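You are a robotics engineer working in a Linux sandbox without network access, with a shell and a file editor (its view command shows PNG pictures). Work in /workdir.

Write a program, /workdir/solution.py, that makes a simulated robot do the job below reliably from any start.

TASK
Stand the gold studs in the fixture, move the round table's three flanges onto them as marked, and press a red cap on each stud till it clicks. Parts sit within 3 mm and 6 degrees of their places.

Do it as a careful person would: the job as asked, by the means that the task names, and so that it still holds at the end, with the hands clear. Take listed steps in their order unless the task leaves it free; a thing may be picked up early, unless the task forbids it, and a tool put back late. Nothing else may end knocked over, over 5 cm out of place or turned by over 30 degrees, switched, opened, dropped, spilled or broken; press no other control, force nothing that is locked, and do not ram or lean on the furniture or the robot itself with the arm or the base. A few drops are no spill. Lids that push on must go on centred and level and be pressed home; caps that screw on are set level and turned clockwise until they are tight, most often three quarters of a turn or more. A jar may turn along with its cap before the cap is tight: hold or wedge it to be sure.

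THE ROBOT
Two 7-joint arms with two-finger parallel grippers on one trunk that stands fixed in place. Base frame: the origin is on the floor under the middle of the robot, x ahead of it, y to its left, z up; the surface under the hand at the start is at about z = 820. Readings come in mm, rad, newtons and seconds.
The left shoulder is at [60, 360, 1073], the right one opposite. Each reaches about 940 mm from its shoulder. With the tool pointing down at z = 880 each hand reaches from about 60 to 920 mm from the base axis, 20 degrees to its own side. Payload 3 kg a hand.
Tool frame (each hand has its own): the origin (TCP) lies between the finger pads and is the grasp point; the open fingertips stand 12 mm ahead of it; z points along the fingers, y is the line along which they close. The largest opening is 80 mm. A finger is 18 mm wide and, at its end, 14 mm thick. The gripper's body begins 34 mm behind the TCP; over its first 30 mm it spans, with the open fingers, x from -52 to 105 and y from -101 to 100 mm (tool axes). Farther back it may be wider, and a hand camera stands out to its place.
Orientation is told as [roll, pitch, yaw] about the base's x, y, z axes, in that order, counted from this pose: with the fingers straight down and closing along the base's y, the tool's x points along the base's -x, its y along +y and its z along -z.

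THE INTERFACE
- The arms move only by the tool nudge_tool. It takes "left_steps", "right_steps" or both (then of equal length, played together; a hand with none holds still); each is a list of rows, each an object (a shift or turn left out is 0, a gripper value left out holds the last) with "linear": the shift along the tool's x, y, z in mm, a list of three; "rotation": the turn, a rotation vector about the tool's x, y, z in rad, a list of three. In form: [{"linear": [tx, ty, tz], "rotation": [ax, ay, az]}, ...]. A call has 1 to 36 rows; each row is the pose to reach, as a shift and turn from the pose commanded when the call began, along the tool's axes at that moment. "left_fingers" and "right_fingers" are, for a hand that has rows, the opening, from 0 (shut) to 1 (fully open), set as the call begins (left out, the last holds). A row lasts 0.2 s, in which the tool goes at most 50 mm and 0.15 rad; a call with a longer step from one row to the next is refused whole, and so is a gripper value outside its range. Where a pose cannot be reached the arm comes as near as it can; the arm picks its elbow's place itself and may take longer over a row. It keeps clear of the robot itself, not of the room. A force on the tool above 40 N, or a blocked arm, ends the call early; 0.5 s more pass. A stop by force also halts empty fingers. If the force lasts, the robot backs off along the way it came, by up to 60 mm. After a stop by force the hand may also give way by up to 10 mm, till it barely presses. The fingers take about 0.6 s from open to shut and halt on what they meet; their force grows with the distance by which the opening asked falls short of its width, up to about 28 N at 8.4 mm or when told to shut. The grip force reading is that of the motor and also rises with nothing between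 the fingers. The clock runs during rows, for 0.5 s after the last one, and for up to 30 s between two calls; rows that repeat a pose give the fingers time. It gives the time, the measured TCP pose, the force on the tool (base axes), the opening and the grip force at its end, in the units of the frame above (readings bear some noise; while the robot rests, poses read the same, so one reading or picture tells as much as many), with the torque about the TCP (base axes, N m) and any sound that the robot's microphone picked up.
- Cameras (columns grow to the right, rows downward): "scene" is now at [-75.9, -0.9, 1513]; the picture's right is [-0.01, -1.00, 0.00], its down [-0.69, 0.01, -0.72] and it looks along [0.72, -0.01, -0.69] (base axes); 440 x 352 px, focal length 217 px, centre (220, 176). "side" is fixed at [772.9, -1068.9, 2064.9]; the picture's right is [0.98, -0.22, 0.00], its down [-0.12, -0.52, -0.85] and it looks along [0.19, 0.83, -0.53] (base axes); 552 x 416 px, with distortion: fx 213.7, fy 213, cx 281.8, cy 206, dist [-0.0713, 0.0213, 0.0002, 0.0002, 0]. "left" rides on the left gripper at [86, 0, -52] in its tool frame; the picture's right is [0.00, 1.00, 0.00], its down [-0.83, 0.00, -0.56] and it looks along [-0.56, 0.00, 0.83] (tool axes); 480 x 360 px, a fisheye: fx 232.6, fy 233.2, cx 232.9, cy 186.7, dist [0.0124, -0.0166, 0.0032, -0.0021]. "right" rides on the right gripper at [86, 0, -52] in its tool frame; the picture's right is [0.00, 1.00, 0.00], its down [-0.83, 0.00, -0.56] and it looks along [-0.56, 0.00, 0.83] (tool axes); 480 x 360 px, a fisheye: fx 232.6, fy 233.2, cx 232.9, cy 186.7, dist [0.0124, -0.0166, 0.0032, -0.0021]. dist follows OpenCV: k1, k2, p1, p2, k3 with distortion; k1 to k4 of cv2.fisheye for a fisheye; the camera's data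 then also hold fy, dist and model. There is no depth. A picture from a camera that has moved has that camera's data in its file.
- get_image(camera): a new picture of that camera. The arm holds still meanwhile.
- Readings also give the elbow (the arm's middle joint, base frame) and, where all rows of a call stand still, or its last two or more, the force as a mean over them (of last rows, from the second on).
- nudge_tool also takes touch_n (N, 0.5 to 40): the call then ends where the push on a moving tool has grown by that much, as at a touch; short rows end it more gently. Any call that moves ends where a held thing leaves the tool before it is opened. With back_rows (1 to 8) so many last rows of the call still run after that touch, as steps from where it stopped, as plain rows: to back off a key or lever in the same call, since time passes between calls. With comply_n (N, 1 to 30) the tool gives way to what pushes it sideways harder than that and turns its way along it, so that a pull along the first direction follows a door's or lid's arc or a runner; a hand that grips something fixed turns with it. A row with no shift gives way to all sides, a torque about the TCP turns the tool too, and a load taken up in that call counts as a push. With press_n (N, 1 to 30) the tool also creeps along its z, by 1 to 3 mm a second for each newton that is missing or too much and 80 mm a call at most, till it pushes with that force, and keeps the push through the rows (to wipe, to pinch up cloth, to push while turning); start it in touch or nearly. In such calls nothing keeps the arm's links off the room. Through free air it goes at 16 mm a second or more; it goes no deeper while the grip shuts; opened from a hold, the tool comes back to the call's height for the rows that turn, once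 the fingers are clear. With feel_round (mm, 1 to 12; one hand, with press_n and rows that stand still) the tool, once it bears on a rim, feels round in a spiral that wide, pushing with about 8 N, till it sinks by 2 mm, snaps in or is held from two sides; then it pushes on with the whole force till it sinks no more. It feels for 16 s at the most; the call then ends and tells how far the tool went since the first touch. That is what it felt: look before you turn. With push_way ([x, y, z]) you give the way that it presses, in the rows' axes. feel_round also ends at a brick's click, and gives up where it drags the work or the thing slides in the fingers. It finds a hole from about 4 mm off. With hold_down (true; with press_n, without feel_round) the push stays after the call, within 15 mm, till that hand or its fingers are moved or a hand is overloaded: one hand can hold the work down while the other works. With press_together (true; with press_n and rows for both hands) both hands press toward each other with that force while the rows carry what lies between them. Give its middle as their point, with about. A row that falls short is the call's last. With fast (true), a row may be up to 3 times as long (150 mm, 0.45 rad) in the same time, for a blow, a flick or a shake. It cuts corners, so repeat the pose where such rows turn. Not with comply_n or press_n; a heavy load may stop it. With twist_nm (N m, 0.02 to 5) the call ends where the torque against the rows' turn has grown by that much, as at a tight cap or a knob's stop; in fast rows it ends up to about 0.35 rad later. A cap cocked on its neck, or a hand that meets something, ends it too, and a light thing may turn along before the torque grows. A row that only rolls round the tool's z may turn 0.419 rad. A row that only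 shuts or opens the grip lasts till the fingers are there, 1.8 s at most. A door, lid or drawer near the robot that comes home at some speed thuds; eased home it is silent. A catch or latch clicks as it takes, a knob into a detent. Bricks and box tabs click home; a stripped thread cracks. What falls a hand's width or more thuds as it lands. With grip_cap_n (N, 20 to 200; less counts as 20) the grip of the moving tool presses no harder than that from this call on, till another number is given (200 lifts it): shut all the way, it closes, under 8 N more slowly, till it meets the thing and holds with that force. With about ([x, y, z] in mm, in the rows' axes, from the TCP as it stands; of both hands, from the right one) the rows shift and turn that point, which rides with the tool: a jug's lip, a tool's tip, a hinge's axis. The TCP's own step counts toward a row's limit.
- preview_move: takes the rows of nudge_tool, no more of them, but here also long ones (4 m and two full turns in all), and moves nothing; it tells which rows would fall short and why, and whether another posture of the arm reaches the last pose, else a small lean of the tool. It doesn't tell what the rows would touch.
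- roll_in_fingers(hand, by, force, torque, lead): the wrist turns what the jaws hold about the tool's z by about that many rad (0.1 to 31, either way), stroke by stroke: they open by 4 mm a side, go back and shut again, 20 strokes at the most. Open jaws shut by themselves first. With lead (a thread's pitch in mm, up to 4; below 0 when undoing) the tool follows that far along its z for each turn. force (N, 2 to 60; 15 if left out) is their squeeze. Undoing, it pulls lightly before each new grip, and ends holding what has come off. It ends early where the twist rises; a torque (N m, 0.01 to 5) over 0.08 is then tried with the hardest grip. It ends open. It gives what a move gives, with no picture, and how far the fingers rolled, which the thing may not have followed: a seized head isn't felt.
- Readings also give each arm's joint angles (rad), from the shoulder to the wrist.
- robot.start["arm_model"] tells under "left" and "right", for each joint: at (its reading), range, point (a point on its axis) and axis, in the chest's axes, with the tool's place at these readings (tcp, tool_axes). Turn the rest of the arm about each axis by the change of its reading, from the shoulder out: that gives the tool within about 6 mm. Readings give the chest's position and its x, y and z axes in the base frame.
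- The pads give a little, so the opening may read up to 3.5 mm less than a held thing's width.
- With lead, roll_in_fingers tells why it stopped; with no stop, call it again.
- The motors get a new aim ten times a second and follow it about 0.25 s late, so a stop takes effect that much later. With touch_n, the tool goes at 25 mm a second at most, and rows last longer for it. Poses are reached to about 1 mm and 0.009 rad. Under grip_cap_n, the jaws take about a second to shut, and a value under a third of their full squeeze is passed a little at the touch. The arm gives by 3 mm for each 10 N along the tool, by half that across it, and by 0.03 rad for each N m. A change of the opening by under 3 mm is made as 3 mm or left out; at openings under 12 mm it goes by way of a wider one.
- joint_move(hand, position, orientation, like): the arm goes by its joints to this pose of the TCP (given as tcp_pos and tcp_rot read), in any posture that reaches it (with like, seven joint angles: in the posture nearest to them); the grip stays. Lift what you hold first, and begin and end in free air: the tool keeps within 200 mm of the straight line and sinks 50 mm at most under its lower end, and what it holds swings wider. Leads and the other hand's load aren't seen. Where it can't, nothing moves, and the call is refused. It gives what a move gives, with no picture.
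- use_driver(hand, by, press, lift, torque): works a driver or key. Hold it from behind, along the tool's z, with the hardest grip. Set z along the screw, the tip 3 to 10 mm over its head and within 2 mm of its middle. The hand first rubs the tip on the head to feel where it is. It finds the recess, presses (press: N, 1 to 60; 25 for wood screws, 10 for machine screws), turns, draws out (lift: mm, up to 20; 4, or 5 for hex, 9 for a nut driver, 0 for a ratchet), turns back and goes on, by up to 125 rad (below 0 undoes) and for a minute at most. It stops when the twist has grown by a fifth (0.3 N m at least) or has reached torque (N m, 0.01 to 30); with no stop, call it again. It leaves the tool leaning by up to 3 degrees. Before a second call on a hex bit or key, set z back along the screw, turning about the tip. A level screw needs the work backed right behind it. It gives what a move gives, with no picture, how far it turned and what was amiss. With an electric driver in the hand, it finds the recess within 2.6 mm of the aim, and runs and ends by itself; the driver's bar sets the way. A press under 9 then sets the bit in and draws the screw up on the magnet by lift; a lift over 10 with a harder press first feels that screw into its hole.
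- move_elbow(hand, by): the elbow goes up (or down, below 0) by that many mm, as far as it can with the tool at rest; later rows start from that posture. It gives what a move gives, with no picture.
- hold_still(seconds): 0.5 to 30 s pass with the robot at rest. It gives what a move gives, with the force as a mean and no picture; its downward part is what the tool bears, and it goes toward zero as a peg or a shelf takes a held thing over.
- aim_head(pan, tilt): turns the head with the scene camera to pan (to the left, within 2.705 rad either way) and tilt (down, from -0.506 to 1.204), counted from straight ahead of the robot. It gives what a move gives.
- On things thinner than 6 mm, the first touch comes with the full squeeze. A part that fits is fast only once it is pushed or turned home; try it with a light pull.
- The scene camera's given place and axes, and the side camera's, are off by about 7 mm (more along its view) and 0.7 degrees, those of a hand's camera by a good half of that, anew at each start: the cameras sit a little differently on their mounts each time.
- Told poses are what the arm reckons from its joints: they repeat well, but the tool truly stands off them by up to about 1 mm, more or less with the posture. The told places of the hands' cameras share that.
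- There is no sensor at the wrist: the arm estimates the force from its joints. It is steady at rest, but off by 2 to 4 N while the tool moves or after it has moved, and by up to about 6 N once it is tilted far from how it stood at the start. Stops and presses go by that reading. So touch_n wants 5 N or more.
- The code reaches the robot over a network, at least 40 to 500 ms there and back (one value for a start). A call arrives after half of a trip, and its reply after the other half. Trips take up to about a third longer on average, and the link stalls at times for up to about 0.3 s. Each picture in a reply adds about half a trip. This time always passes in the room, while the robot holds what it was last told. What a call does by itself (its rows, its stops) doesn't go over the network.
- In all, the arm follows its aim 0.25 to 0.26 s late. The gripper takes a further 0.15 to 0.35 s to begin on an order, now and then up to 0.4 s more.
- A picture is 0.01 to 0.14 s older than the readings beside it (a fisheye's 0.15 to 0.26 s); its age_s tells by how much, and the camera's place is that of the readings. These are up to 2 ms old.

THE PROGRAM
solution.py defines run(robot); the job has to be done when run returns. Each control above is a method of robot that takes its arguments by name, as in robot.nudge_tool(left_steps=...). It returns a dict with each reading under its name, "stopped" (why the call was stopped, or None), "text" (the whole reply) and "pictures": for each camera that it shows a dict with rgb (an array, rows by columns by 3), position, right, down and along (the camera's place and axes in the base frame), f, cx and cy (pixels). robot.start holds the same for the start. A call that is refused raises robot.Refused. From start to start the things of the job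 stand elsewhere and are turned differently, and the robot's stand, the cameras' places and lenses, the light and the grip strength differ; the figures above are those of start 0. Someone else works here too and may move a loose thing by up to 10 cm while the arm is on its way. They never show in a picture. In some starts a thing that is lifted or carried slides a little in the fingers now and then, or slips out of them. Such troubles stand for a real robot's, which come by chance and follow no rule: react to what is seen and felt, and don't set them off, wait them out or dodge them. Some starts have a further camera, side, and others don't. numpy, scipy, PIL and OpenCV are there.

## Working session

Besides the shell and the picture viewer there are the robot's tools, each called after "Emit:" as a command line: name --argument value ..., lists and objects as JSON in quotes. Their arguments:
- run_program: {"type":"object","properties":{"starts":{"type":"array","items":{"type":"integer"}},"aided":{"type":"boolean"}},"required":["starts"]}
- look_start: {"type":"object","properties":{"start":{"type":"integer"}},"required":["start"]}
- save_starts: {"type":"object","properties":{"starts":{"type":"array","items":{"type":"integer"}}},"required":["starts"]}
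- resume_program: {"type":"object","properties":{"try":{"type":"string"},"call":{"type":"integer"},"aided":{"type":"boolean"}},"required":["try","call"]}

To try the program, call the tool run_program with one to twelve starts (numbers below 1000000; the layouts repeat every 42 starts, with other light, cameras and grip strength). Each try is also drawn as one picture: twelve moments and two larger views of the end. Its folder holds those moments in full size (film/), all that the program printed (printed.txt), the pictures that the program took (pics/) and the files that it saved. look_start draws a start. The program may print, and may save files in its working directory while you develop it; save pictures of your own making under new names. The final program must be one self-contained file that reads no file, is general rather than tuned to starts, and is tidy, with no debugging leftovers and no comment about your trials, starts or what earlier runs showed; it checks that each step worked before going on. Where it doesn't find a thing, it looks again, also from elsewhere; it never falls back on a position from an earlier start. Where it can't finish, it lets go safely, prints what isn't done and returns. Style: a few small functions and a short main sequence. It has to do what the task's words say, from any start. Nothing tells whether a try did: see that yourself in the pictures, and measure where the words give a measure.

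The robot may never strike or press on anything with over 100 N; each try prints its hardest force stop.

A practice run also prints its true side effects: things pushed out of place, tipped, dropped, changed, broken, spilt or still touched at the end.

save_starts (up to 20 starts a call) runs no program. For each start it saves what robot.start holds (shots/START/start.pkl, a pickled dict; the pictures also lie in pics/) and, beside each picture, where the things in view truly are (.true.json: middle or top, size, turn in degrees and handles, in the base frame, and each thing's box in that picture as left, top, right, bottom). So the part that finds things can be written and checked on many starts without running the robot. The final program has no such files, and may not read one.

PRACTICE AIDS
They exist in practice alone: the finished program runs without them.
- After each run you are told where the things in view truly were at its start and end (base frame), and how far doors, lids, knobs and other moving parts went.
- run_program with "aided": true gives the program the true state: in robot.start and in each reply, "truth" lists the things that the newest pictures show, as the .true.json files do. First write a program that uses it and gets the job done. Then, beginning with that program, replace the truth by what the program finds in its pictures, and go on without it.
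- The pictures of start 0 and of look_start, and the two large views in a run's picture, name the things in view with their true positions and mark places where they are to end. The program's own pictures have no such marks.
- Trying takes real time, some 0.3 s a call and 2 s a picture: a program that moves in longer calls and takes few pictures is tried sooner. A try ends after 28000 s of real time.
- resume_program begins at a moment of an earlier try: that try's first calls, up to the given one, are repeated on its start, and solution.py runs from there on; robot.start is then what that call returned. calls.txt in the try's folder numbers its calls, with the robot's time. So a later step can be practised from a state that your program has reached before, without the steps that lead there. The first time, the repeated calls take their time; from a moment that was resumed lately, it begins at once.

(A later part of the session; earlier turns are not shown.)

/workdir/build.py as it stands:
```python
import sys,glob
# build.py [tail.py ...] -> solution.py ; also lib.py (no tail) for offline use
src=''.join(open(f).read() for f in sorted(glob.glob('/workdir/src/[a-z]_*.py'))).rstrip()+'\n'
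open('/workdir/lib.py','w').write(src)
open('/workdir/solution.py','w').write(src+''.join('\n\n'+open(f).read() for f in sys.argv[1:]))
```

```bash
cat /tmp/bash_jobs.1000/ddaf523bca36/stdout
```

```text
038_start305 53s lack [] brass(53,-132) e4.0 G | cap(-132,-541) e0.9 G PH
037_start255 64s lack [] stud(-141,-532) e0.8 G | stud(-99,-88) e5.5 PH
038_start306 42s lack []  PH
037_start259 46s lack [] cap(-115,-562) e1.2 G PH
037_start260 44s lack [] stud(-146,-590) e0.8 G | stud(-100,-93) e1.0 G PH
038_start308 61s lack [] stud(-127,-534) e0.5 G | stud(-107,-605) e0.6 G PH
037_start265 57s lack [] copper(10,100) e3.2 | cap(-124,-556) e0.8 G | cap(-93,-278) e166.2 PH
038_start313 65s lack [] brass(61,-82) e4.1 | copper(48,90) e3.1 PH
037_start271 50s lack [] copper(48,89) e3.1 PH
038_start322 60s lack [] copper(27,89) e3.5 | stud(-135,-556) e0.5 G PH
037_start273 70s lack []  PH
038_start323 60s lack []  PH
038_start326 44s lack [] brass(65,-135) e0.9 G | stud(-284,-538) e0.1 G PH
037_start274 94s lack [] stud(-128,-510) e0.4 G PH
038_start327 73s lack []  PH
037_start277 67s lack [] copper(2,110) e3.3 | stud(-120,-536) e0.7 G PH
038_start328 66s lack [] stud(-282,-580) e0.3 G PH
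037_start282 74s lack [] copper(39,120) e4.8 | cap(-119,-563) e1.1 G PH
038_start331 55s lack [] copper(-1,126) e2.2 G | stud(-139,-576) e1.5 G PH
038_start332 58s lack [] copper(12,88) e5.0 | stud(-135,-557) e0.1 G PH
037_start285 76s lack [] copper(11,80) e5.1 lean[ 0. 10.] PH
037_start292 41s lack [] stud(-84,-120) e3.0 PH
038_start333 76s lack [] cap(-126,-532) e1.0 G | cap(-122,-618) e1.3 G PH
037_start293 47s lack [] brass(55,-124) e5.2 G PH
```

```bash
cd /workdir && cp -r src src_040 && python build.py dev.py
```

```text
(no output)
```

Emit:
run_program --starts '[422,424,426,429,435,436,438,440,443,444,446,80119]' --aided true

```text
start 422: the program ran to its end; ended at 1578 s after 1065 calls; force stops 0; side effects: none; picture: runs/041_start422/film.png
truly, at the start (base frame, mm): gold stud middle [570.0, -202.0, 838.0], turned -170.0 degrees; gold stud middle [669.0, 329.0, 838.0], turned -155.0 degrees; gold stud middle [524.0, 99.0, 838.0], turned 66.0 degrees; gold stud middle [636.0, -129.0, 838.0], turned -163.0 degrees; gold stud middle [552.0, 108.0, 827.0], turned -100.0 degrees; gold stud middle [578.0, -163.0, 838.0], turned -85.0 degrees; brass flange middle [887.0, 291.0, 893.0], turned -96.0 degrees; copper flange middle [847.0, 529.0, 891.0], turned -172.0 degrees; blue flange middle [723.0, 369.0, 894.0], turned -11.0 degrees; red thread cap middle [522.0, -121.0, 827.0], turned -171.0 degrees; red thread cap middle [605.0, 313.0, 831.0], turned 6.0 degrees; red thread cap middle [552.0, 197.0, 827.0], turned -131.0 degrees; red thread cap middle [732.0, 146.0, 830.0], turned 46.0 degrees; red thread cap middle [534.0, 147.0, 827.0], turned -57.0 degrees; red thread cap middle [678.0, -183.0, 827.0], turned 22.0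 degrees; round table power switch middle [631.0, 152.0, 872.0], turned to 0.0 degrees (shut 0.0, open 90.0)
truly, at the end (base frame, mm): gold stud middle [576.0, 446.0, 851.0], turned 139.0 degrees; gold stud middle [575.0, 479.0, 851.0], turned -114.0 degrees; brass flange middle [574.0, 525.0, 839.0], turned -90.0 degrees; copper flange middle [576.0, 400.0, 839.0], turned 90.0 degrees; blue flange middle [575.0, 275.0, 839.0], turned -90.0 degrees; red thread cap middle [575.0, 320.0, 860.0], turned 95.0 degrees; red thread cap middle [575.0, 353.0, 860.0], turned 75.0 degrees; red thread cap middle [575.0, 229.0, 860.0], turned 24.0 degrees; red thread cap middle [576.0, 446.0, 860.0], turned -75.0 degrees; red thread cap middle [575.0, 479.0, 860.0], turned -83.0 degrees; bare studded flange middle [636.0, -566.0, 837.0], turned -94.0 degrees; index card middle [600.0, -715.0, 820.0], turned -88.0 degrees; studded test flange middle [720.0, -450.0, 837.0], turned -87.0 degrees; zinc-plated flange middle [649.0, 723.0, 839.0], turned 174.0 degrees; green tray middle [649.0, 723.0, 840.0], turned -96.0 degrees; first press button middle [781.0, -600.0, 900.0], slid to -0.0 (shut 0.0, open 4.0)
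truly, parts that move: round table power switch turns from 0 (shut) to 90 (open) degrees: 0 at the start, 0 to 0 on the way, 0 at the end; small round table turns from 0 (shut) to 360 (open) degrees: -0 at the start, -0 to -0 on the way, 0 at the end; round table index button slides from 0 (shut) to 4 (open) mm: -0 at the start, -0 to -0 on the way, -0 at the end; scale pan slides from 0 (shut) to 8 (open) mm: -0 at the start, -0 to -0 on the way, -0 at the end; upper bench drawer slides from 0 (shut) to 360 (open) mm: 0 at the start, 0 to 0 on the way, 0 at the end; gauge plunger slides from 0 (shut) to 70 (open) mm: 0 at the start, 0 to 0 on the way, 0 at the end; scale tare button slides from 0 (shut) to 4 (open) mm: -0 at the start, -0 to -0 on the way, -0 at the end; scale power button slides from 0 (shut) to 4 (open) mm: -0 at the start, -0 to -0 on the way, -0 at the end
[172] Setback: a cap is not where it was
[578] Setback: a cap has slipped out
[1139] Setback: a copper has slipped out
[1198] Setback: a copper has slipped out
[1578] Done.

start 424: the program ran to its end; ended at 1708 s after 1011 calls; force stops 0; side effects: none; picture: runs/041_start424/film.png
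truly, at the start (base frame, mm): gold stud middle [721.0, 301.0, 838.0], turned -166.0 degrees; gold stud middle [683.0, -209.0, 838.0], turned -162.0 degrees; gold stud middle [754.0, -157.0, 838.0], turned -26.0 degrees; gold stud middle [587.0, 91.0, 838.0], turned 113.0 degrees; gold stud middle [587.0, -226.0, 838.0], turned 147.0 degrees; gold stud middle [684.0, -54.0, 838.0], turned -125.0 degrees; brass flange middle [936.0, 196.0, 893.0], turned -128.0 degrees; copper flange middle [931.0, 412.0, 894.0], turned 138.0 degrees; blue flange middle [778.0, 258.0, 893.0], turned -114.0 degrees; red thread cap middle [706.0, -164.0, 827.0], turned -55.0 degrees; red thread cap middle [699.0, 195.0, 827.0], turned -174.0 degrees; red thread cap middle [743.0, -294.0, 827.0], turned -15.0 degrees; red thread cap middle [736.0, -227.0, 827.0], turned -76.0 degrees; red thread cap middle [770.0, 49.0, 827.0], turned 142.0 degrees; red thread cap middle [691.0, -283.0, 827.0], turned -57.0 degrees; stud middle [749.0, -89.0, 841.0], turned 88.0 degrees
truly, at the end (base frame, mm): gold stud middle [625.0, 179.0, 851.0], turned 155.0 degrees; gold stud middle [625.0, 396.0, 851.0], turned 137.0 degrees; gold stud middle [626.0, 304.0, 851.0], turned 37.0 degrees; gold stud middle [625.0, 271.0, 851.0], turned 172.0 degrees; gold stud middle [626.0, 428.0, 851.0], turned 117.0 degrees; brass flange middle [626.0, 474.0, 839.0], turned -90.0 degrees; copper flange middle [625.0, 351.0, 839.0], turned -90.0 degrees; blue flange middle [625.0, 225.0, 839.0], turned 90.0 degrees; red thread cap middle [626.0, 304.0, 860.0], turned 163.0 degrees; red thread cap middle [625.0, 271.0, 860.0], turned 135.0 degrees; red thread cap middle [626.0, 428.0, 860.0], turned -144.0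 degrees; red thread cap middle [625.0, 396.0, 860.0], turned 105.0 degrees; red thread cap middle [625.0, 179.0, 860.0], turned -106.0 degrees; bare studded flange middle [686.0, -614.0, 837.0], turned -97.0 degrees; zinc-plated flange middle [709.0, 685.0, 839.0], turned 179.0 degrees; blackened flange middle [709.0, 685.0, 833.0], turned 89.0 degrees
truly, parts that move: round table power switch turns from 0 (shut) to 90 (open) degrees: 0 at the start, 0 to 0 on the way, 0 at the end; small round table turns from 0 (shut) to 360 (open) degrees: -0 at the start, -0 to -0 on the way, -0 at the end; round table index button slides from 0 (shut) to 4 (open) mm: -0 at the start, -0 to -0 on the way, -0 at the end; upper bench drawer slides from 0 (shut) to 360 (open) mm: 0 at the start, 0 to 0 on the way, 0 at the end; first press button slides from 0 (shut) to 4 (open) mm: -0 at the start, -0 to -0 on the way, -0 at the end; mode switch turns from 0 (shut) to 90 (open) degrees: -0 at the start, -0 to -0 on the way, -0 at the end; air valve turns from 0 (shut) to 90 (open) degrees: 90 at the start, 90 to 90 on the way, 90 at the end; reset button slides from 0 (shut) to 4 (open) mm: -0 at the start, -0 to -0 on the way, -0 at the end
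[1708] Done.

start 426: the program ran to its end; ended at 1709 s after 977 calls; force stops 0; side effects: none; picture: runs/041_start426/film.png
truly, at the start (base frame, mm): gold stud middle [596.0, 111.0, 838.0], turned 54.0 degrees; gold stud middle [620.0, -329.0, 838.0], turned -8.0 degrees; gold stud middle [679.0, -155.0, 838.0], turned -101.0 degrees; gold stud middle [533.0, -365.0, 838.0], turned -17.0 degrees; gold stud middle [633.0, -151.0, 841.0], turned 135.0 degrees; gold stud middle [558.0, -451.0, 838.0], turned 101.0 degrees; brass flange middle [765.0, 47.0, 891.0], turned 0.0 degrees; copper flange middle [740.0, 300.0, 894.0], turned 90.0 degrees; blue flange middle [637.0, 175.0, 891.0], turned -90.0 degrees; red thread cap middle [516.0, -50.0, 827.0], turned 86.0 degrees; red thread cap middle [642.0, 83.0, 827.0], turned -97.0 degrees; red thread cap middle [490.0, -142.0, 827.0], turned -14.0 degrees; red thread cap middle [521.0, -110.0, 827.0], turned -144.0 degrees; red thread cap middle [567.0, -414.0, 827.0], turned 93.0 degrees; red thread cap middle [579.0, -372.0, 827.0], turned 69.0 degrees; small round table middle [765.0, 175.0, 882.0], turned to 0.0 degrees (shut 0.0, open 360.0)
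truly, at the end (base frame, mm): gold stud middle [526.0, 28.0, 851.0], turned 53.0 degrees; gold stud middle [525.0, 120.0, 851.0], turned -130.0 degrees; gold stud middle [526.0, 279.0, 851.0], turned -72.0 degrees; gold stud middle [525.0, 153.0, 851.0], turned 45.0 degrees; gold stud middle [525.0, 246.0, 851.0], turned 101.0 degrees; brass flange middle [525.0, 326.0, 839.0], turned -90.0 degrees; copper flange middle [525.0, 200.0, 839.0], turned 89.0 degrees; blue flange middle [525.0, 75.0, 839.0], turned -89.0 degrees; red thread cap middle [525.0, 120.0, 860.0], turned 29.0 degrees; red thread cap middle [526.0, 28.0, 860.0], turned 134.0 degrees; red thread cap middle [525.0, 246.0, 860.0], turned -13.0 degrees; red thread cap middle [525.0, 153.0, 860.0], turned 75.0 degrees; red thread cap middle [526.0, 279.0, 860.0], turned 13.0 degrees; zinc-plated flange middle [606.0, 518.0, 839.0], turned 170.0 degrees; blackened flange middle [606.0, 518.0, 833.0], turned 80.0 degrees; green tray middle [606.0, 518.0, 840.0], turned -100.0 degrees
truly, parts that move: small round table turns from 0 (shut) to 360 (open) degrees: 0 at the start, 0 to 0 on the way, 0 at the end; round table power switch turns from 0 (shut) to 90 (open) degrees: 0 at the start, 0 to 0 on the way, 0 at the end; round table index button slides from 0 (shut) to 4 (open) mm: -0 at the start, -0 to -0 on the way, -0 at the end; gauge plunger slides from 0 (shut) to 70 (open) mm: 0 at the start, 0 to 0 on the way, 0 at the end; upper bench drawer slides from 0 (shut) to 360 (open) mm: 0 at the start, 0 to 0 on the way, 0 at the end; first press button slides from 0 (shut) to 4 (open) mm: -0 at the start, -0 to -0 on the way, -0 at the end; reset button slides from 0 (shut) to 4 (open) mm: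 -0 at the start, -0 to -0 on the way, -0 at the end; scale pan slides from 0 (shut) to 8 (open) mm: -0 at the start, -0 to -0 on the way, -0 at the end
[1709] Done.

start 429: the program ran to its end; ended at 1422 s after 926 calls; force stops 0; side effects: none; picture: runs/041_start429/film.png
truly, at the start (base frame, mm): gold stud middle [659.0, 302.0, 842.0], turned 155.0 degrees; gold stud middle [708.0, 316.0, 838.0], turned -164.0 degrees; gold stud middle [685.0, -112.0, 838.0], turned -172.0 degrees; gold stud middle [700.0, -255.0, 838.0], turned -6.0 degrees; gold stud middle [704.0, -212.0, 838.0], turned 143.0 degrees; gold stud middle [584.0, 36.0, 838.0], turned -79.0 degrees; brass flange middle [917.0, 207.0, 894.0], turned 39.0 degrees; copper flange middle [916.0, 430.0, 894.0], turned -167.0 degrees; blue flange middle [720.0, 362.0, 893.0], turned -78.0 degrees; red thread cap middle [687.0, -136.0, 827.0], turned 0.0 degrees; red thread cap middle [646.0, -21.0, 835.0], turned -36.0 degrees; red thread cap middle [759.0, 162.0, 827.0], turned -147.0 degrees; red thread cap middle [615.0, 75.0, 827.0], turned -161.0 degrees; red thread cap middle [754.0, -170.0, 827.0], turned 147.0 degrees; red thread cap middle [593.0, 115.0, 827.0], turned -77.0 degrees; round table index button middle [681.0, 41.0, 865.0], slid to -0.0 (shut 0.0, open 4.0)
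truly, at the end (base frame, mm): gold stud middle [626.0, 304.0, 851.0], turned -144.0 degrees; gold stud middle [625.0, 178.0, 851.0], turned -176.0 degrees; gold stud middle [626.0, 271.0, 851.0], turned -133.0 degrees; gold stud middle [625.0, 428.0, 851.0], turned 110.0 degrees; gold stud middle [625.0, 396.0, 851.0], turned -150.0 degrees; brass flange middle [625.0, 475.0, 839.0], turned 90.0 degrees; copper flange middle [625.0, 351.0, 839.0], turned -90.0 degrees; blue flange middle [625.0, 225.0, 839.0], turned 90.0 degrees; red thread cap middle [625.0, 178.0, 860.0], turned -15.0 degrees; red thread cap middle [625.0, 428.0, 860.0], turned 135.0 degrees; red thread cap middle [626.0, 271.0, 860.0], turned -133.0 degrees; red thread cap middle [625.0, 396.0, 860.0], turned 18.0 degrees; red thread cap middle [626.0, 304.0, 860.0], turned 164.0 degrees; bare studded flange middle [685.0, -615.0, 837.0], turned -98.0 degrees; brass nut middle [768.0, -454.0, 830.0], turned -87.0 degrees; zinc-plated flange middle [718.0, 681.0, 839.0], turned 169.0 degrees
truly, parts that move: round table index button slides from 0 (shut) to 4 (open) mm: -0 at the start, -0 to -0 on the way, -0 at the end; round table power switch turns from 0 (shut) to 90 (open) degrees: 0 at the start, 0 to 0 on the way, 0 at the end; small round table turns from 0 (shut) to 360 (open) degrees: -0 at the start, -0 to -0 on the way, 0 at the end; upper bench drawer slides from 0 (shut) to 360 (open) mm: 0 at the start, 0 to 0 on the way, 0 at the end; scale tare button slides from 0 (shut) to 4 (open) mm: -0 at the start, -0 to -0 on the way, -0 at the end; scale power button slides from 0 (shut) to 4 (open) mm: -0 at the start, -0 to -0 on the way, -0 at the end; scale pan slides from 0 (shut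) to 8 (open) mm: -0 at the start, -0 to -0 on the way, -0 at the end; gauge plunger slides from 0 (shut) to 70 (open) mm: 0 at the start, 0 to 0 on the way, 0 at the end
[1422] Done.

start 435: the program ran to its end; ended at 1837 s after 1171 calls; force stops 0; side effects: none; picture: runs/041_start435/film.png
truly, at the start (base frame, mm): gold stud middle [627.0, -152.0, 838.0], turned 105.0 degrees; gold stud middle [774.0, -23.0, 838.0], turned 175.0 degrees; gold stud middle [682.0, -269.0, 838.0], turned 85.0 degrees; gold stud middle [630.0, -499.0, 838.0], turned 40.0 degrees; gold stud middle [720.0, -357.0, 838.0], turned 93.0 degrees; gold stud middle [625.0, -68.0, 838.0], turned 146.0 degrees; brass flange middle [882.0, 34.0, 893.0], turned -104.0 degrees; copper flange middle [886.0, 273.0, 894.0], turned 175.0 degrees; blue flange middle [737.0, 125.0, 891.0], turned -90.0 degrees; red thread cap middle [593.0, -449.0, 827.0], turned -122.0 degrees; red thread cap middle [650.0, -254.0, 834.0], turned 77.0 degrees; red thread cap middle [673.0, -443.0, 827.0], turned -43.0 degrees; red thread cap middle [654.0, -330.0, 834.0], turned -149.0 degrees; red thread cap middle [590.0, -203.0, 831.0], turned 77.0 degrees; red thread cap middle [578.0, -374.0, 827.0], turned -149.0 degrees; round table index button middle [681.0, -159.0, 865.0], slid to -0.0 (shut 0.0, open 4.0)
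truly, at the end (base frame, mm): gold stud middle [625.0, 230.0, 851.0], turned 104.0 degrees; gold stud middle [625.0, 197.0, 851.0], turned -168.0 degrees; brass flange middle [624.0, 276.0, 839.0], turned -90.0 degrees; copper flange middle [625.0, 151.0, 839.0], turned -90.0 degrees; blue flange middle [626.0, 25.0, 839.0], turned -89.0 degrees; red thread cap middle [625.0, 322.0, 860.0], turned 135.0 degrees; red thread cap middle [625.0, 71.0, 860.0], turned 135.0 degrees; red thread cap middle [625.0, 230.0, 860.0], turned 76.0 degrees; red thread cap middle [625.0, 104.0, 860.0], turned 104.0 degrees; red thread cap middle [626.0, -21.0, 860.0], turned -30.0 degrees; red thread cap middle [625.0, 197.0, 860.0], turned -105.0 degrees; zinc-plated flange middle [727.0, 491.0, 839.0], turned 174.0 degrees; blackened flange middle [727.0, 491.0, 833.0], turned 84.0 degrees; green tray middle [727.0, 491.0, 840.0], turned -96.0 degrees; steel flange middle [727.0, 491.0, 827.0], turned -95.0 degrees
truly, parts that move: round table index button slides from 0 (shut) to 4 (open) mm: -0 at the start, -0 to -0 on the way, -0 at the end; round table power switch turns from 0 (shut) to 90 (open) degrees: 0 at the start, 0 to 0 on the way, 0 at the end; small round table turns from 0 (shut) to 360 (open) degrees: 0 at the start, 0 to 0 on the way, 0 at the end; scale power button slides from 0 (shut) to 4 (open) mm: -0 at the start, -0 to -0 on the way, -0 at the end; upper bench drawer slides from 0 (shut) to 360 (open) mm: 0 at the start, 0 to 0 on the way, 0 at the end; lower bench drawer slides from 0 (shut) to 360 (open) mm: 0 at the start, 0 to 0 on the way, 0 at the end; gauge plunger slides from 0 (shut) to 70 (open) mm: 0 at the start, 0 to 0 on the way, 0 at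 the end; scale tare button slides from 0 (shut) to 4 (open) mm: -0 at the start, -0 to -0 on the way, -0 at the end
[216] Setback: a cap is not where it was
[709] Setback: a rake is not where it was
[878] Setback: a rake has slipped out
[1002] Setback: a stud has slipped out
[1078] Setback: a stud has slipped out
[1321] Setback: a blue has slipped out
[1442] Setback: a brass has slipped out
[1496] Setback: the fingers missed a brass
[1837] Done.

start 436: the program ran to its end; ended at 2120 s after 1211 calls; force stops 0; side effects: none; picture: runs/041_start436/film.png
truly, at the start (base frame, mm): gold stud middle [581.0, -8.0, 838.0], turned -24.0 degrees; gold stud middle [652.0, -153.0, 843.0], turned -90.0 degrees; gold stud middle [695.0, -275.0, 838.0], turned 80.0 degrees; gold stud middle [736.0, 148.0, 838.0], turned -164.0 degrees; gold stud middle [672.0, -363.0, 838.0], turned -106.0 degrees; gold stud middle [769.0, -55.0, 838.0], turned -153.0 degrees; brass flange middle [785.0, 90.0, 893.0], turned -35.0 degrees; copper flange middle [853.0, 309.0, 893.0], turned -63.0 degrees; blue flange middle [737.0, 225.0, 891.0], turned -90.0 degrees; red thread cap middle [645.0, -321.0, 827.0], turned -160.0 degrees; red thread cap middle [772.0, 2.0, 827.0], turned -14.0 degrees; red thread cap middle [537.0, 111.0, 827.0], turned 156.0 degrees; red thread cap middle [590.0, -316.0, 827.0], turned 62.0 degrees; red thread cap middle [694.0, -174.0, 827.0], turned 51.0 degrees; red thread cap middle [730.0, -356.0, 827.0], turned -76.0 degrees; round table power switch middle [681.0, 2.0, 872.0], turned to 0.0 degrees (shut 0.0, open 90.0)
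truly, at the end (base frame, mm): gold stud middle [625.0, 295.0, 851.0], turned 78.0 degrees; gold stud middle [625.0, 79.0, 851.0], turned 132.0 degrees; gold stud middle [626.0, 329.0, 851.0], turned -105.0 degrees; gold stud middle [625.0, 171.0, 851.0], turned -93.0 degrees; brass flange middle [625.0, 376.0, 839.0], turned -90.0 degrees; copper flange middle [625.0, 250.0, 839.0], turned 91.0 degrees; blue flange middle [625.0, 126.0, 839.0], turned -90.0 degrees; red thread cap middle [625.0, 204.0, 860.0], turned 15.0 degrees; red thread cap middle [625.0, 79.0, 860.0], turned -45.0 degrees; red thread cap middle [626.0, 329.0, 860.0], turned 135.0 degrees; red thread cap middle [625.0, 171.0, 860.0], turned -14.0 degrees; red thread cap middle [625.0, 295.0, 860.0], turned 105.0 degrees; zinc-plated flange middle [690.0, 592.0, 839.0], turned 179.0 degrees; blackened flange middle [690.0, 592.0, 833.0], turned 89.0 degrees; green tray middle [690.0, 592.0, 840.0], turned -91.0 degrees; bare studded flange middle [686.0, -714.0, 837.0], turned -99.0 degrees
truly, parts that move: round table power switch turns from 0 (shut) to 90 (open) degrees: 0 at the start, 0 to 0 on the way, -0 at the end; round table index button slides from 0 (shut) to 4 (open) mm: -0 at the start, -0 to -0 on the way, -0 at the end; small round table turns from 0 (shut) to 360 (open) degrees: 0 at the start, 0 to 0 on the way, 0 at the end; scale power button slides from 0 (shut) to 4 (open) mm: -0 at the start, -0 to -0 on the way, -0 at the end; gauge plunger slides from 0 (shut) to 70 (open) mm: 0 at the start, 0 to 0 on the way, 0 at the end; upper bench drawer slides from 0 (shut) to 360 (open) mm: 0 at the start, 0 to 0 on the way, 0 at the end; scale pan slides from 0 (shut) to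 8 (open) mm: -0 at the start, -0 to -0 on the way, -0 at the end; scale tare button slides from 0 (shut) to 4 (open) mm: -0 at the start, -0 to -0 on the way, -0 at the end
[2119] Done.

start 438: the program ran to its end; ended at 2030 s after 1392 calls; force stops 0; side effects: none; picture: runs/041_start438/film.png
truly, at the start (base frame, mm): gold stud middle [772.0, -89.0, 838.0], turned -34.0 degrees; gold stud middle [580.0, 33.0, 838.0], turned -72.0 degrees; gold stud middle [727.0, 138.0, 838.0], turned 28.0 degrees; gold stud middle [674.0, -378.0, 838.0], turned -82.0 degrees; gold stud middle [737.0, -357.0, 838.0], turned 104.0 degrees; brass flange middle [930.0, 115.0, 893.0], turned 130.0 degrees; copper flange middle [910.0, 333.0, 894.0], turned 86.0 degrees; blue flange middle [737.0, 225.0, 891.0], turned -90.0 degrees; red thread cap middle [634.0, -347.0, 827.0], turned 69.0 degrees; red thread cap middle [587.0, -328.0, 827.0], turned -78.0 degrees; red thread cap middle [695.0, -197.0, 827.0], turned -20.0 degrees; red thread cap middle [697.0, -340.0, 827.0], turned -105.0 degrees; red thread cap middle [621.0, -76.0, 827.0], turned -37.0 degrees; red thread cap middle [646.0, -216.0, 835.0], turned 88.0 degrees; round table power switch middle [681.0, 2.0, 872.0], turned to 0.0 degrees (shut 0.0, open 90.0); stud middle [749.0, -189.0, 841.0], turned 88.0 degrees
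truly, at the end (base frame, mm): gold stud middle [626.0, 329.0, 851.0], turned -32.0 degrees; gold stud middle [626.0, 204.0, 851.0], turned -34.0 degrees; gold stud middle [625.0, 295.0, 851.0], turned -52.0 degrees; gold stud middle [626.0, 171.0, 851.0], turned 144.0 degrees; brass flange middle [625.0, 375.0, 839.0], turned 91.0 degrees; copper flange middle [625.0, 250.0, 839.0], turned 90.0 degrees; blue flange middle [626.0, 126.0, 839.0], turned 91.0 degrees; red thread cap middle [626.0, 79.0, 860.0], turned -137.0 degrees; red thread cap middle [626.0, 204.0, 860.0], turned 9.0 degrees; red thread cap middle [626.0, 329.0, 860.0], turned 16.0 degrees; red thread cap middle [626.0, 171.0, 860.0], turned -105.0 degrees; red thread cap middle [625.0, 295.0, 860.0], turned 125.0 degrees; zinc-plated flange middle [677.0, 565.0, 839.0], turned 168.0 degrees; blackened flange middle [677.0, 565.0, 833.0], turned 78.0 degrees; green tray middle [677.0, 567.0, 840.0], turned -102.0 degrees; steel flange middle [677.0, 566.0, 827.0], turned -101.0 degrees
truly, parts that move: round table power switch turns from 0 (shut) to 90 (open) degrees: 0 at the start, 0 to 0 on the way, 0 at the end; round table index button slides from 0 (shut) to 4 (open) mm: -0 at the start, -0 to -0 on the way, -0 at the end; small round table turns from 0 (shut) to 360 (open) degrees: 0 at the start, 0 to 0 on the way, -0 at the end; scale tare button slides from 0 (shut) to 4 (open) mm: -0 at the start, -0 to -0 on the way, -0 at the end; upper bench drawer slides from 0 (shut) to 360 (open) mm: 0 at the start, 0 to 0 on the way, 0 at the end; lower bench drawer slides from 0 (shut) to 360 (open) mm: 0 at the start, 0 to 0 on the way, 0 at the end; scale power button slides from 0 (shut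) to 4 (open) mm: -0 at the start, -0 to -0 on the way, -0 at the end; gauge plunger slides from 0 (shut) to 70 (open) mm: 0 at the start, 0 to 0 on the way, 0 at the end
[216] Setback: a cap has slipped out
[630] Setback: a cap has slipped out
[1040] Setback: a rake has slipped out
[1109] Setback: a stud has slipped out
[1168] Setback: a stud has slipped out
[1271] Setback: a stud has slipped out
[1431] Setback: a brass has slipped out
[1514] Setback: a blue has slipped out
[2029] Done.

start 440: the program ran to its end; ended at 1953 s after 1080 calls; force stops 0; side effects: none; picture: runs/041_start440/film.png
truly, at the start (base frame, mm): gold stud middle [509.0, -1.0, 838.0], turned 64.0 degrees; gold stud middle [481.0, -248.0, 838.0], turned -52.0 degrees; gold stud middle [488.0, -40.0, 838.0], turned 29.0 degrees; gold stud middle [582.0, 139.0, 827.0], turned -121.0 degrees; gold stud middle [539.0, -299.0, 838.0], turned -154.0 degrees; gold stud middle [617.0, -317.0, 838.0], turned -34.0 degrees; brass flange middle [826.0, 167.0, 893.0], turned -89.0 degrees; copper flange middle [829.0, 376.0, 893.0], turned -71.0 degrees; blue flange middle [657.0, 251.0, 894.0], turned 18.0 degrees; red thread cap middle [494.0, 146.0, 831.0], turned -12.0 degrees; red thread cap middle [611.0, -119.0, 827.0], turned 141.0 degrees; red thread cap middle [642.0, -275.0, 827.0], turned -45.0 degrees; red thread cap middle [663.0, -48.0, 827.0], turned -62.0 degrees; red thread cap middle [632.0, 156.0, 827.0], turned -55.0 degrees; red thread cap middle [558.0, -261.0, 827.0], turned 89.0 degrees; gauge plunger middle [853.0, -315.0, 1027.0], slid to 0.0 (shut 0.0, open 70.0)
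truly, at the end (base frame, mm): gold stud middle [525.0, 346.0, 851.0], turned 64.0 degrees; gold stud middle [525.0, 379.0, 851.0], turned 59.0 degrees; gold stud middle [525.0, 253.0, 851.0], turned -74.0 degrees; gold stud middle [526.0, 129.0, 851.0], turned -178.0 degrees; brass flange middle [525.0, 426.0, 839.0], turned -90.0 degrees; copper flange middle [525.0, 300.0, 839.0], turned 90.0 degrees; blue flange middle [525.0, 176.0, 839.0], turned -90.0 degrees; red thread cap middle [525.0, 221.0, 860.0], turned -15.0 degrees; red thread cap middle [525.0, 346.0, 860.0], turned 15.0 degrees; red thread cap middle [525.0, 379.0, 860.0], turned 135.0 degrees; red thread cap middle [525.0, 253.0, 860.0], turned 48.0 degrees; red thread cap middle [526.0, 129.0, 860.0], turned 13.0 degrees; bare studded flange middle [585.0, -665.0, 837.0], turned -99.0 degrees; brass nut middle [667.0, -504.0, 830.0], turned -87.0 degrees; zinc-plated flange middle [628.0, 640.0, 839.0], turned 177.0 degrees; blackened flange middle [628.0, 640.0, 833.0], turned 87.0 degrees
truly, parts that move: gauge plunger slides from 0 (shut) to 70 (open) mm: 0 at the start, 0 to 0 on the way, 0 at the end; round table power switch turns from 0 (shut) to 90 (open) degrees: 0 at the start, 0 to 0 on the way, 0 at the end; small round table turns from 0 (shut) to 360 (open) degrees: -0 at the start, -0 to -0 on the way, 0 at the end; round table index button slides from 0 (shut) to 4 (open) mm: -0 at the start, -0 to -0 on the way, -0 at the end; scale pan slides from 0 (shut) to 8 (open) mm: -0 at the start, -0 to -0 on the way, -0 at the end; first press button slides from 0 (shut) to 4 (open) mm: -0 at the start, -0 to -0 on the way, -0 at the end; reset button slides from 0 (shut) to 4 (open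) mm: -0 at the start, -0 to -0 on the way, -0 at the end; jog button slides from 0 (shut) to 4 (open) mm: -0 at the start, -0 to -0 on the way, -0 at the end
[737] Setback: a stud has slipped out
[844] Setback: a rake has slipped out
[1171] Setback: a stud has slipped out
[1199] Setback: a stud has slipped out
[1450] Setback: a brass has slipped out
[1952] Done.

start 443: the program ran to its end; ended at 2075 s after 1336 calls; force stops 0; side effects: none; picture: runs/041_start443/film.png
truly, at the start (base frame, mm): gold stud middle [755.0, 240.0, 838.0], turned -179.0 degrees; gold stud middle [642.0, 101.0, 838.0], turned -69.0 degrees; gold stud middle [702.0, -131.0, 843.0], turned -90.0 degrees; gold stud middle [669.0, -43.0, 838.0], turned -73.0 degrees; gold stud middle [643.0, -271.0, 838.0], turned 23.0 degrees; gold stud middle [773.0, -205.0, 838.0], turned -71.0 degrees; brass flange middle [940.0, 185.0, 894.0], turned -15.0 degrees; copper flange middle [915.0, 403.0, 891.0], turned 180.0 degrees; blue flange middle [772.0, 302.0, 894.0], turned -64.0 degrees; red thread cap middle [647.0, 42.0, 827.0], turned 167.0 degrees; red thread cap middle [686.0, -250.0, 827.0], turned 107.0 degrees; red thread cap middle [784.0, -263.0, 827.0], turned 180.0 degrees; red thread cap middle [749.0, -257.0, 827.0], turned 102.0 degrees; red thread cap middle [738.0, -100.0, 827.0], turned 179.0 degrees; red thread cap middle [649.0, -1.0, 827.0], turned -86.0 degrees; round table index button middle [731.0, -9.0, 865.0], slid to -0.0 (shut 0.0, open 4.0)
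truly, at the end (base frame, mm): gold stud middle [676.0, 221.0, 851.0], turned -14.0 degrees; gold stud middle [675.0, 346.0, 851.0], turned -159.0 degrees; gold stud middle [676.0, 254.0, 851.0], turned 164.0 degrees; gold stud middle [676.0, 379.0, 851.0], turned -98.0 degrees; brass flange middle [675.0, 426.0, 839.0], turned -90.0 degrees; copper flange middle [675.0, 299.0, 839.0], turned 90.0 degrees; blue flange middle [675.0, 174.0, 839.0], turned -90.0 degrees; red thread cap middle [676.0, 221.0, 860.0], turned 77.0 degrees; red thread cap middle [676.0, 379.0, 860.0], turned 137.0 degrees; red thread cap middle [675.0, 128.0, 860.0], turned 45.0 degrees; red thread cap middle [675.0, 346.0, 860.0], turned 15.0 degrees; red thread cap middle [676.0, 254.0, 860.0], turned 165.0 degrees; zinc-plated flange middle [738.0, 633.0, 839.0], turned -174.0 degrees; blackened flange middle [738.0, 633.0, 833.0], turned 96.0 degrees; green tray middle [738.0, 633.0, 840.0], turned -84.0 degrees
truly, parts that move: round table index button slides from 0 (shut) to 4 (open) mm: -0 at the start, -0 to -0 on the way, -0 at the end; round table power switch turns from 0 (shut) to 90 (open) degrees: 0 at the start, 0 to 0 on the way, 0 at the end; small round table turns from 0 (shut) to 360 (open) degrees: -0 at the start, -0 to -0 on the way, -0 at the end; upper bench drawer slides from 0 (shut) to 360 (open) mm: 0 at the start, 0 to 0 on the way, 0 at the end; gauge plunger slides from 0 (shut) to 70 (open) mm: 0 at the start, 0 to 0 on the way, 0 at the end; lower bench drawer slides from 0 (shut) to 360 (open) mm: 0 at the start, 0 to 0 on the way, 0 at the end; scale pan slides from 0 (shut) to 8 (open) mm: -0 at the start, -0 to -0 on the way, -0 at the end; first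 press button slides from 0 (shut) to 4 (open) mm: -0 at the start, -0 to -0 on the way, -0 at the end
[322] Setback: a cap has slipped out
[472] Setback: a cap is not where it was
[810] Setback: a rake has slipped out
[1236] Setback: a copper has slipped out
[1299] Setback: a copper has slipped out
[1398] Setback: a copper has slipped out
[1455] Setback: a stud has slipped out
[1509] Setback: the fingers missed a copper
[2075] Done.

start 444: the program ran to its end; ended at 1874 s after 1023 calls; force stops 1, the hardest at 40 N; side effects: none; picture: runs/041_start444/film.png
truly, at the start (base frame, mm): gold stud middle [632.0, 157.0, 838.0], turned 2.0 degrees; gold stud middle [672.0, 8.0, 827.0], turned 151.0 degrees; gold stud middle [603.0, -336.0, 838.0], turned -75.0 degrees; gold stud middle [561.0, -313.0, 838.0], turned -3.0 degrees; gold stud middle [485.0, -394.0, 838.0], turned 25.0 degrees; gold stud middle [552.0, -262.0, 843.0], turned -90.0 degrees; brass flange middle [803.0, 90.0, 894.0], turned 0.0 degrees; copper flange middle [828.0, 335.0, 893.0], turned 50.0 degrees; blue flange middle [654.0, 260.0, 894.0], turned -172.0 degrees; red thread cap middle [501.0, -39.0, 827.0], turned 102.0 degrees; red thread cap middle [538.0, -359.0, 827.0], turned -57.0 degrees; red thread cap middle [539.0, -101.0, 834.0], turned 104.0 degrees; red thread cap middle [646.0, -286.0, 827.0], turned 21.0 degrees; red thread cap middle [500.0, 16.0, 827.0], turned -77.0 degrees; red thread cap middle [468.0, -118.0, 827.0], turned 4.0 degrees; gauge plunger middle [853.0, -365.0, 1027.0], slid to 0.0 (shut 0.0, open 70.0)
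truly, at the end (base frame, mm): gold stud middle [525.0, 171.0, 851.0], turned 48.0 degrees; gold stud middle [525.0, 329.0, 851.0], turned -106.0 degrees; gold stud middle [525.0, 295.0, 851.0], turned -65.0 degrees; brass flange middle [525.0, 374.0, 839.0], turned -90.0 degrees; copper flange middle [525.0, 250.0, 839.0], turned 90.0 degrees; blue flange middle [525.0, 125.0, 839.0], turned 91.0 degrees; red thread cap middle [525.0, 171.0, 860.0], turned -14.0 degrees; red thread cap middle [524.0, 204.0, 860.0], turned -101.0 degrees; red thread cap middle [525.0, 329.0, 860.0], turned 15.0 degrees; red thread cap middle [525.0, 79.0, 860.0], turned 165.0 degrees; red thread cap middle [525.0, 295.0, 860.0], turned -74.0 degrees; zinc-plated flange middle [537.0, 575.0, 839.0], turned 174.0 degrees; blackened flange middle [537.0, 575.0, 833.0], turned 84.0 degrees; green tray middle [537.0, 575.0, 840.0], turned -96.0 degrees; steel flange middle [537.0, 575.0, 827.0], turned -94.0 degrees; brass nut middle [667.0, -554.0, 830.0], turned -87.0 degrees
truly, parts that move: gauge plunger slides from 0 (shut) to 70 (open) mm: 0 at the start, 0 to 0 on the way, 0 at the end; round table power switch turns from 0 (shut) to 90 (open) degrees: 0 at the start, 0 to 0 on the way, 0 at the end; small round table turns from 0 (shut) to 360 (open) degrees: 0 at the start, 0 to 0 on the way, -0 at the end; round table index button slides from 0 (shut) to 4 (open) mm: -0 at the start, -0 to -0 on the way, -0 at the end; scale power button slides from 0 (shut) to 4 (open) mm: -0 at the start, -0 to -0 on the way, -0 at the end; scale tare button slides from 0 (shut) to 4 (open) mm: -0 at the start, -0 to -0 on the way, -0 at the end; scale pan slides from 0 (shut) to 8 (open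) mm: -0 at the start, -0 to -0 on the way, -0 at the end; first press button slides from 0 (shut) to 4 (open) mm: -0 at the start, -0 to -0 on the way, -0 at the end
[1874] Done.

start 446: the program ran to its end; ended at 1923 s after 1086 calls; force stops 0; side effects: none; picture: runs/041_start446/film.png
truly, at the start (base frame, mm): gold stud middle [725.0, -234.0, 838.0], turned -10.0 degrees; gold stud middle [773.0, 24.0, 838.0], turned 1.0 degrees; gold stud middle [776.0, 125.0, 838.0], turned -154.0 degrees; gold stud middle [619.0, 36.0, 838.0], turned -96.0 degrees; gold stud middle [625.0, -282.0, 838.0], turned 119.0 degrees; gold stud middle [712.0, -179.0, 838.0], turned 76.0 degrees; brass flange middle [865.0, 197.0, 891.0], turned 0.0 degrees; copper flange middle [893.0, 412.0, 893.0], turned -72.0 degrees; blue flange middle [737.0, 325.0, 891.0], turned -90.0 degrees; red thread cap middle [715.0, 259.0, 827.0], turned 98.0 degrees; red thread cap middle [725.0, -5.0, 830.0], turned -5.0 degrees; red thread cap middle [637.0, -13.0, 835.0], turned 24.0 degrees; red thread cap middle [734.0, 186.0, 827.0], turned 12.0 degrees; red thread cap middle [667.0, -268.0, 827.0], turned -156.0 degrees; red thread cap middle [625.0, -116.0, 835.0], turned -50.0 degrees; stud middle [749.0, -89.0, 841.0], turned 88.0 degrees
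truly, at the end (base frame, mm): gold stud middle [625.0, 430.0, 851.0], turned -13.0 degrees; gold stud middle [625.0, 179.0, 851.0], turned -164.0 degrees; gold stud middle [625.0, 397.0, 851.0], turned 76.0 degrees; brass flange middle [624.0, 476.0, 839.0], turned -89.0 degrees; copper flange middle [625.0, 351.0, 839.0], turned 91.0 degrees; blue flange middle [625.0, 226.0, 839.0], turned -90.0 degrees; red thread cap middle [625.0, 179.0, 860.0], turned 15.0 degrees; red thread cap middle [625.0, 305.0, 860.0], turned 15.0 degrees; red thread cap middle [625.0, 397.0, 860.0], turned -106.0 degrees; red thread cap middle [625.0, 271.0, 860.0], turned -14.0 degrees; red thread cap middle [625.0, 430.0, 860.0], turned -45.0 degrees; bare studded flange middle [685.0, -615.0, 837.0], turned -96.0 degrees; brass nut middle [768.0, -454.0, 830.0], turned -87.0 degrees; studded test flange middle [770.0, -500.0, 837.0], turned -87.0 degrees
truly, parts that move: round table power switch turns from 0 (shut) to 90 (open) degrees: 0 at the start, 0 to 0 on the way, 0 at the end; small round table turns from 0 (shut) to 360 (open) degrees: 0 at the start, 0 to 0 on the way, -0 at the end; round table index button slides from 0 (shut) to 4 (open) mm: -0 at the start, -0 to -0 on the way, -0 at the end; scale power button slides from 0 (shut) to 4 (open) mm: -0 at the start, -0 to -0 on the way, -0 at the end; upper bench drawer slides from 0 (shut) to 360 (open) mm: 0 at the start, 0 to 0 on the way, 0 at the end; scale pan slides from 0 (shut) to 8 (open) mm: -0 at the start, -0 to -0 on the way, -0 at the end; gauge plunger slides from 0 (shut) to 70 (open) mm: 0 at the start, 0 to 0 on the way, 0 at the end; first press button slides from 0 (shut) to 4 (open) mm: -0 at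 the start, -0 to -0 on the way, -0 at the end
[1135] Setback: a brass has slipped out
[1206] Setback: a brass has slipped out
[1334] Setback: a brass has slipped out
[1398] Setback: a brass has slipped out
[1467] Setback: a brass has slipped out
[1923] Done.

start 80119: the program ran to its end; ended at 1685 s after 996 calls; force stops 0; side effects: none; picture: runs/041_start80119/film.png
truly, at the start (base frame, mm): gold stud middle [598.0, 199.0, 838.0], turned -84.0 degrees; gold stud middle [568.0, -269.0, 838.0], turned -161.0 degrees; gold stud middle [500.0, -215.0, 838.0], turned 12.0 degrees; gold stud middle [665.0, 110.0, 827.0], turned 2.0 degrees; gold stud middle [645.0, -211.0, 838.0], turned 124.0 degrees; gold stud middle [582.0, -92.0, 838.0], turned -56.0 degrees; brass flange middle [761.0, 254.0, 894.0], turned -61.0 degrees; copper flange middle [766.0, 435.0, 894.0], turned -124.0 degrees; blue flange middle [637.0, 325.0, 891.0], turned -90.0 degrees; red thread cap middle [611.0, -269.0, 827.0], turned -122.0 degrees; red thread cap middle [589.0, -206.0, 827.0], turned -61.0 degrees; red thread cap middle [520.0, -14.0, 835.0], turned -128.0 degrees; red thread cap middle [586.0, 1.0, 827.0], turned -92.0 degrees; red thread cap middle [481.0, 40.0, 827.0], turned -175.0 degrees; red thread cap middle [630.0, -163.0, 827.0], turned 179.0 degrees; small round table middle [765.0, 325.0, 882.0], turned to 0.0 degrees (shut 0.0, open 360.0)
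truly, at the end (base frame, mm): gold stud middle [525.0, 396.0, 851.0], turned -165.0 degrees; gold stud middle [524.0, 179.0, 851.0], turned 15.0 degrees; gold stud middle [524.0, 304.0, 851.0], turned -168.0 degrees; gold stud middle [524.0, 429.0, 851.0], turned 17.0 degrees; brass flange middle [524.0, 475.0, 839.0], turned 90.0 degrees; copper flange middle [524.0, 351.0, 839.0], turned 90.0 degrees; blue flange middle [524.0, 226.0, 839.0], turned -90.0 degrees; red thread cap middle [524.0, 429.0, 860.0], turned 60.0 degrees; red thread cap middle [524.0, 304.0, 860.0], turned 45.0 degrees; red thread cap middle [524.0, 179.0, 860.0], turned 169.0 degrees; red thread cap middle [524.0, 271.0, 860.0], turned 133.0 degrees; red thread cap middle [525.0, 396.0, 860.0], turned 105.0 degrees; bare studded flange middle [586.0, -616.0, 837.0], turned -98.0 degrees; brass nut middle [668.0, -454.0, 830.0], turned -87.0 degrees; zinc-plated flange middle [613.0, 665.0, 839.0], turned 178.0 degrees; studded test flange middle [670.0, -500.0, 837.0], turned -87.0 degrees
truly, parts that move: small round table turns from 0 (shut) to 360 (open) degrees: 0 at the start, 0 to 0 on the way, -0 at the end; round table power switch turns from 0 (shut) to 90 (open) degrees: 0 at the start, 0 to 0 on the way, 0 at the end; round table index button slides from 0 (shut) to 4 (open) mm: -0 at the start, -0 to -0 on the way, -0 at the end; scale tare button slides from 0 (shut) to 4 (open) mm: -0 at the start, -0 to -0 on the way, -0 at the end; scale power button slides from 0 (shut) to 4 (open) mm: -0 at the start, -0 to -0 on the way, -0 at the end; upper bench drawer slides from 0 (shut) to 360 (open) mm: 0 at the start, 0 to 0 on the way, 0 at the end; gauge plunger slides from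 0 (shut) to 70 (open) mm: 0 at the start, 0 to 0 on the way, 0 at the end; scale pan slides from 0 (shut) to 8 (open) mm: -0 at the start, -0 to -0 on the way, -0 at the end
[691] Setback: a stud has slipped out
[1685] Done.
```

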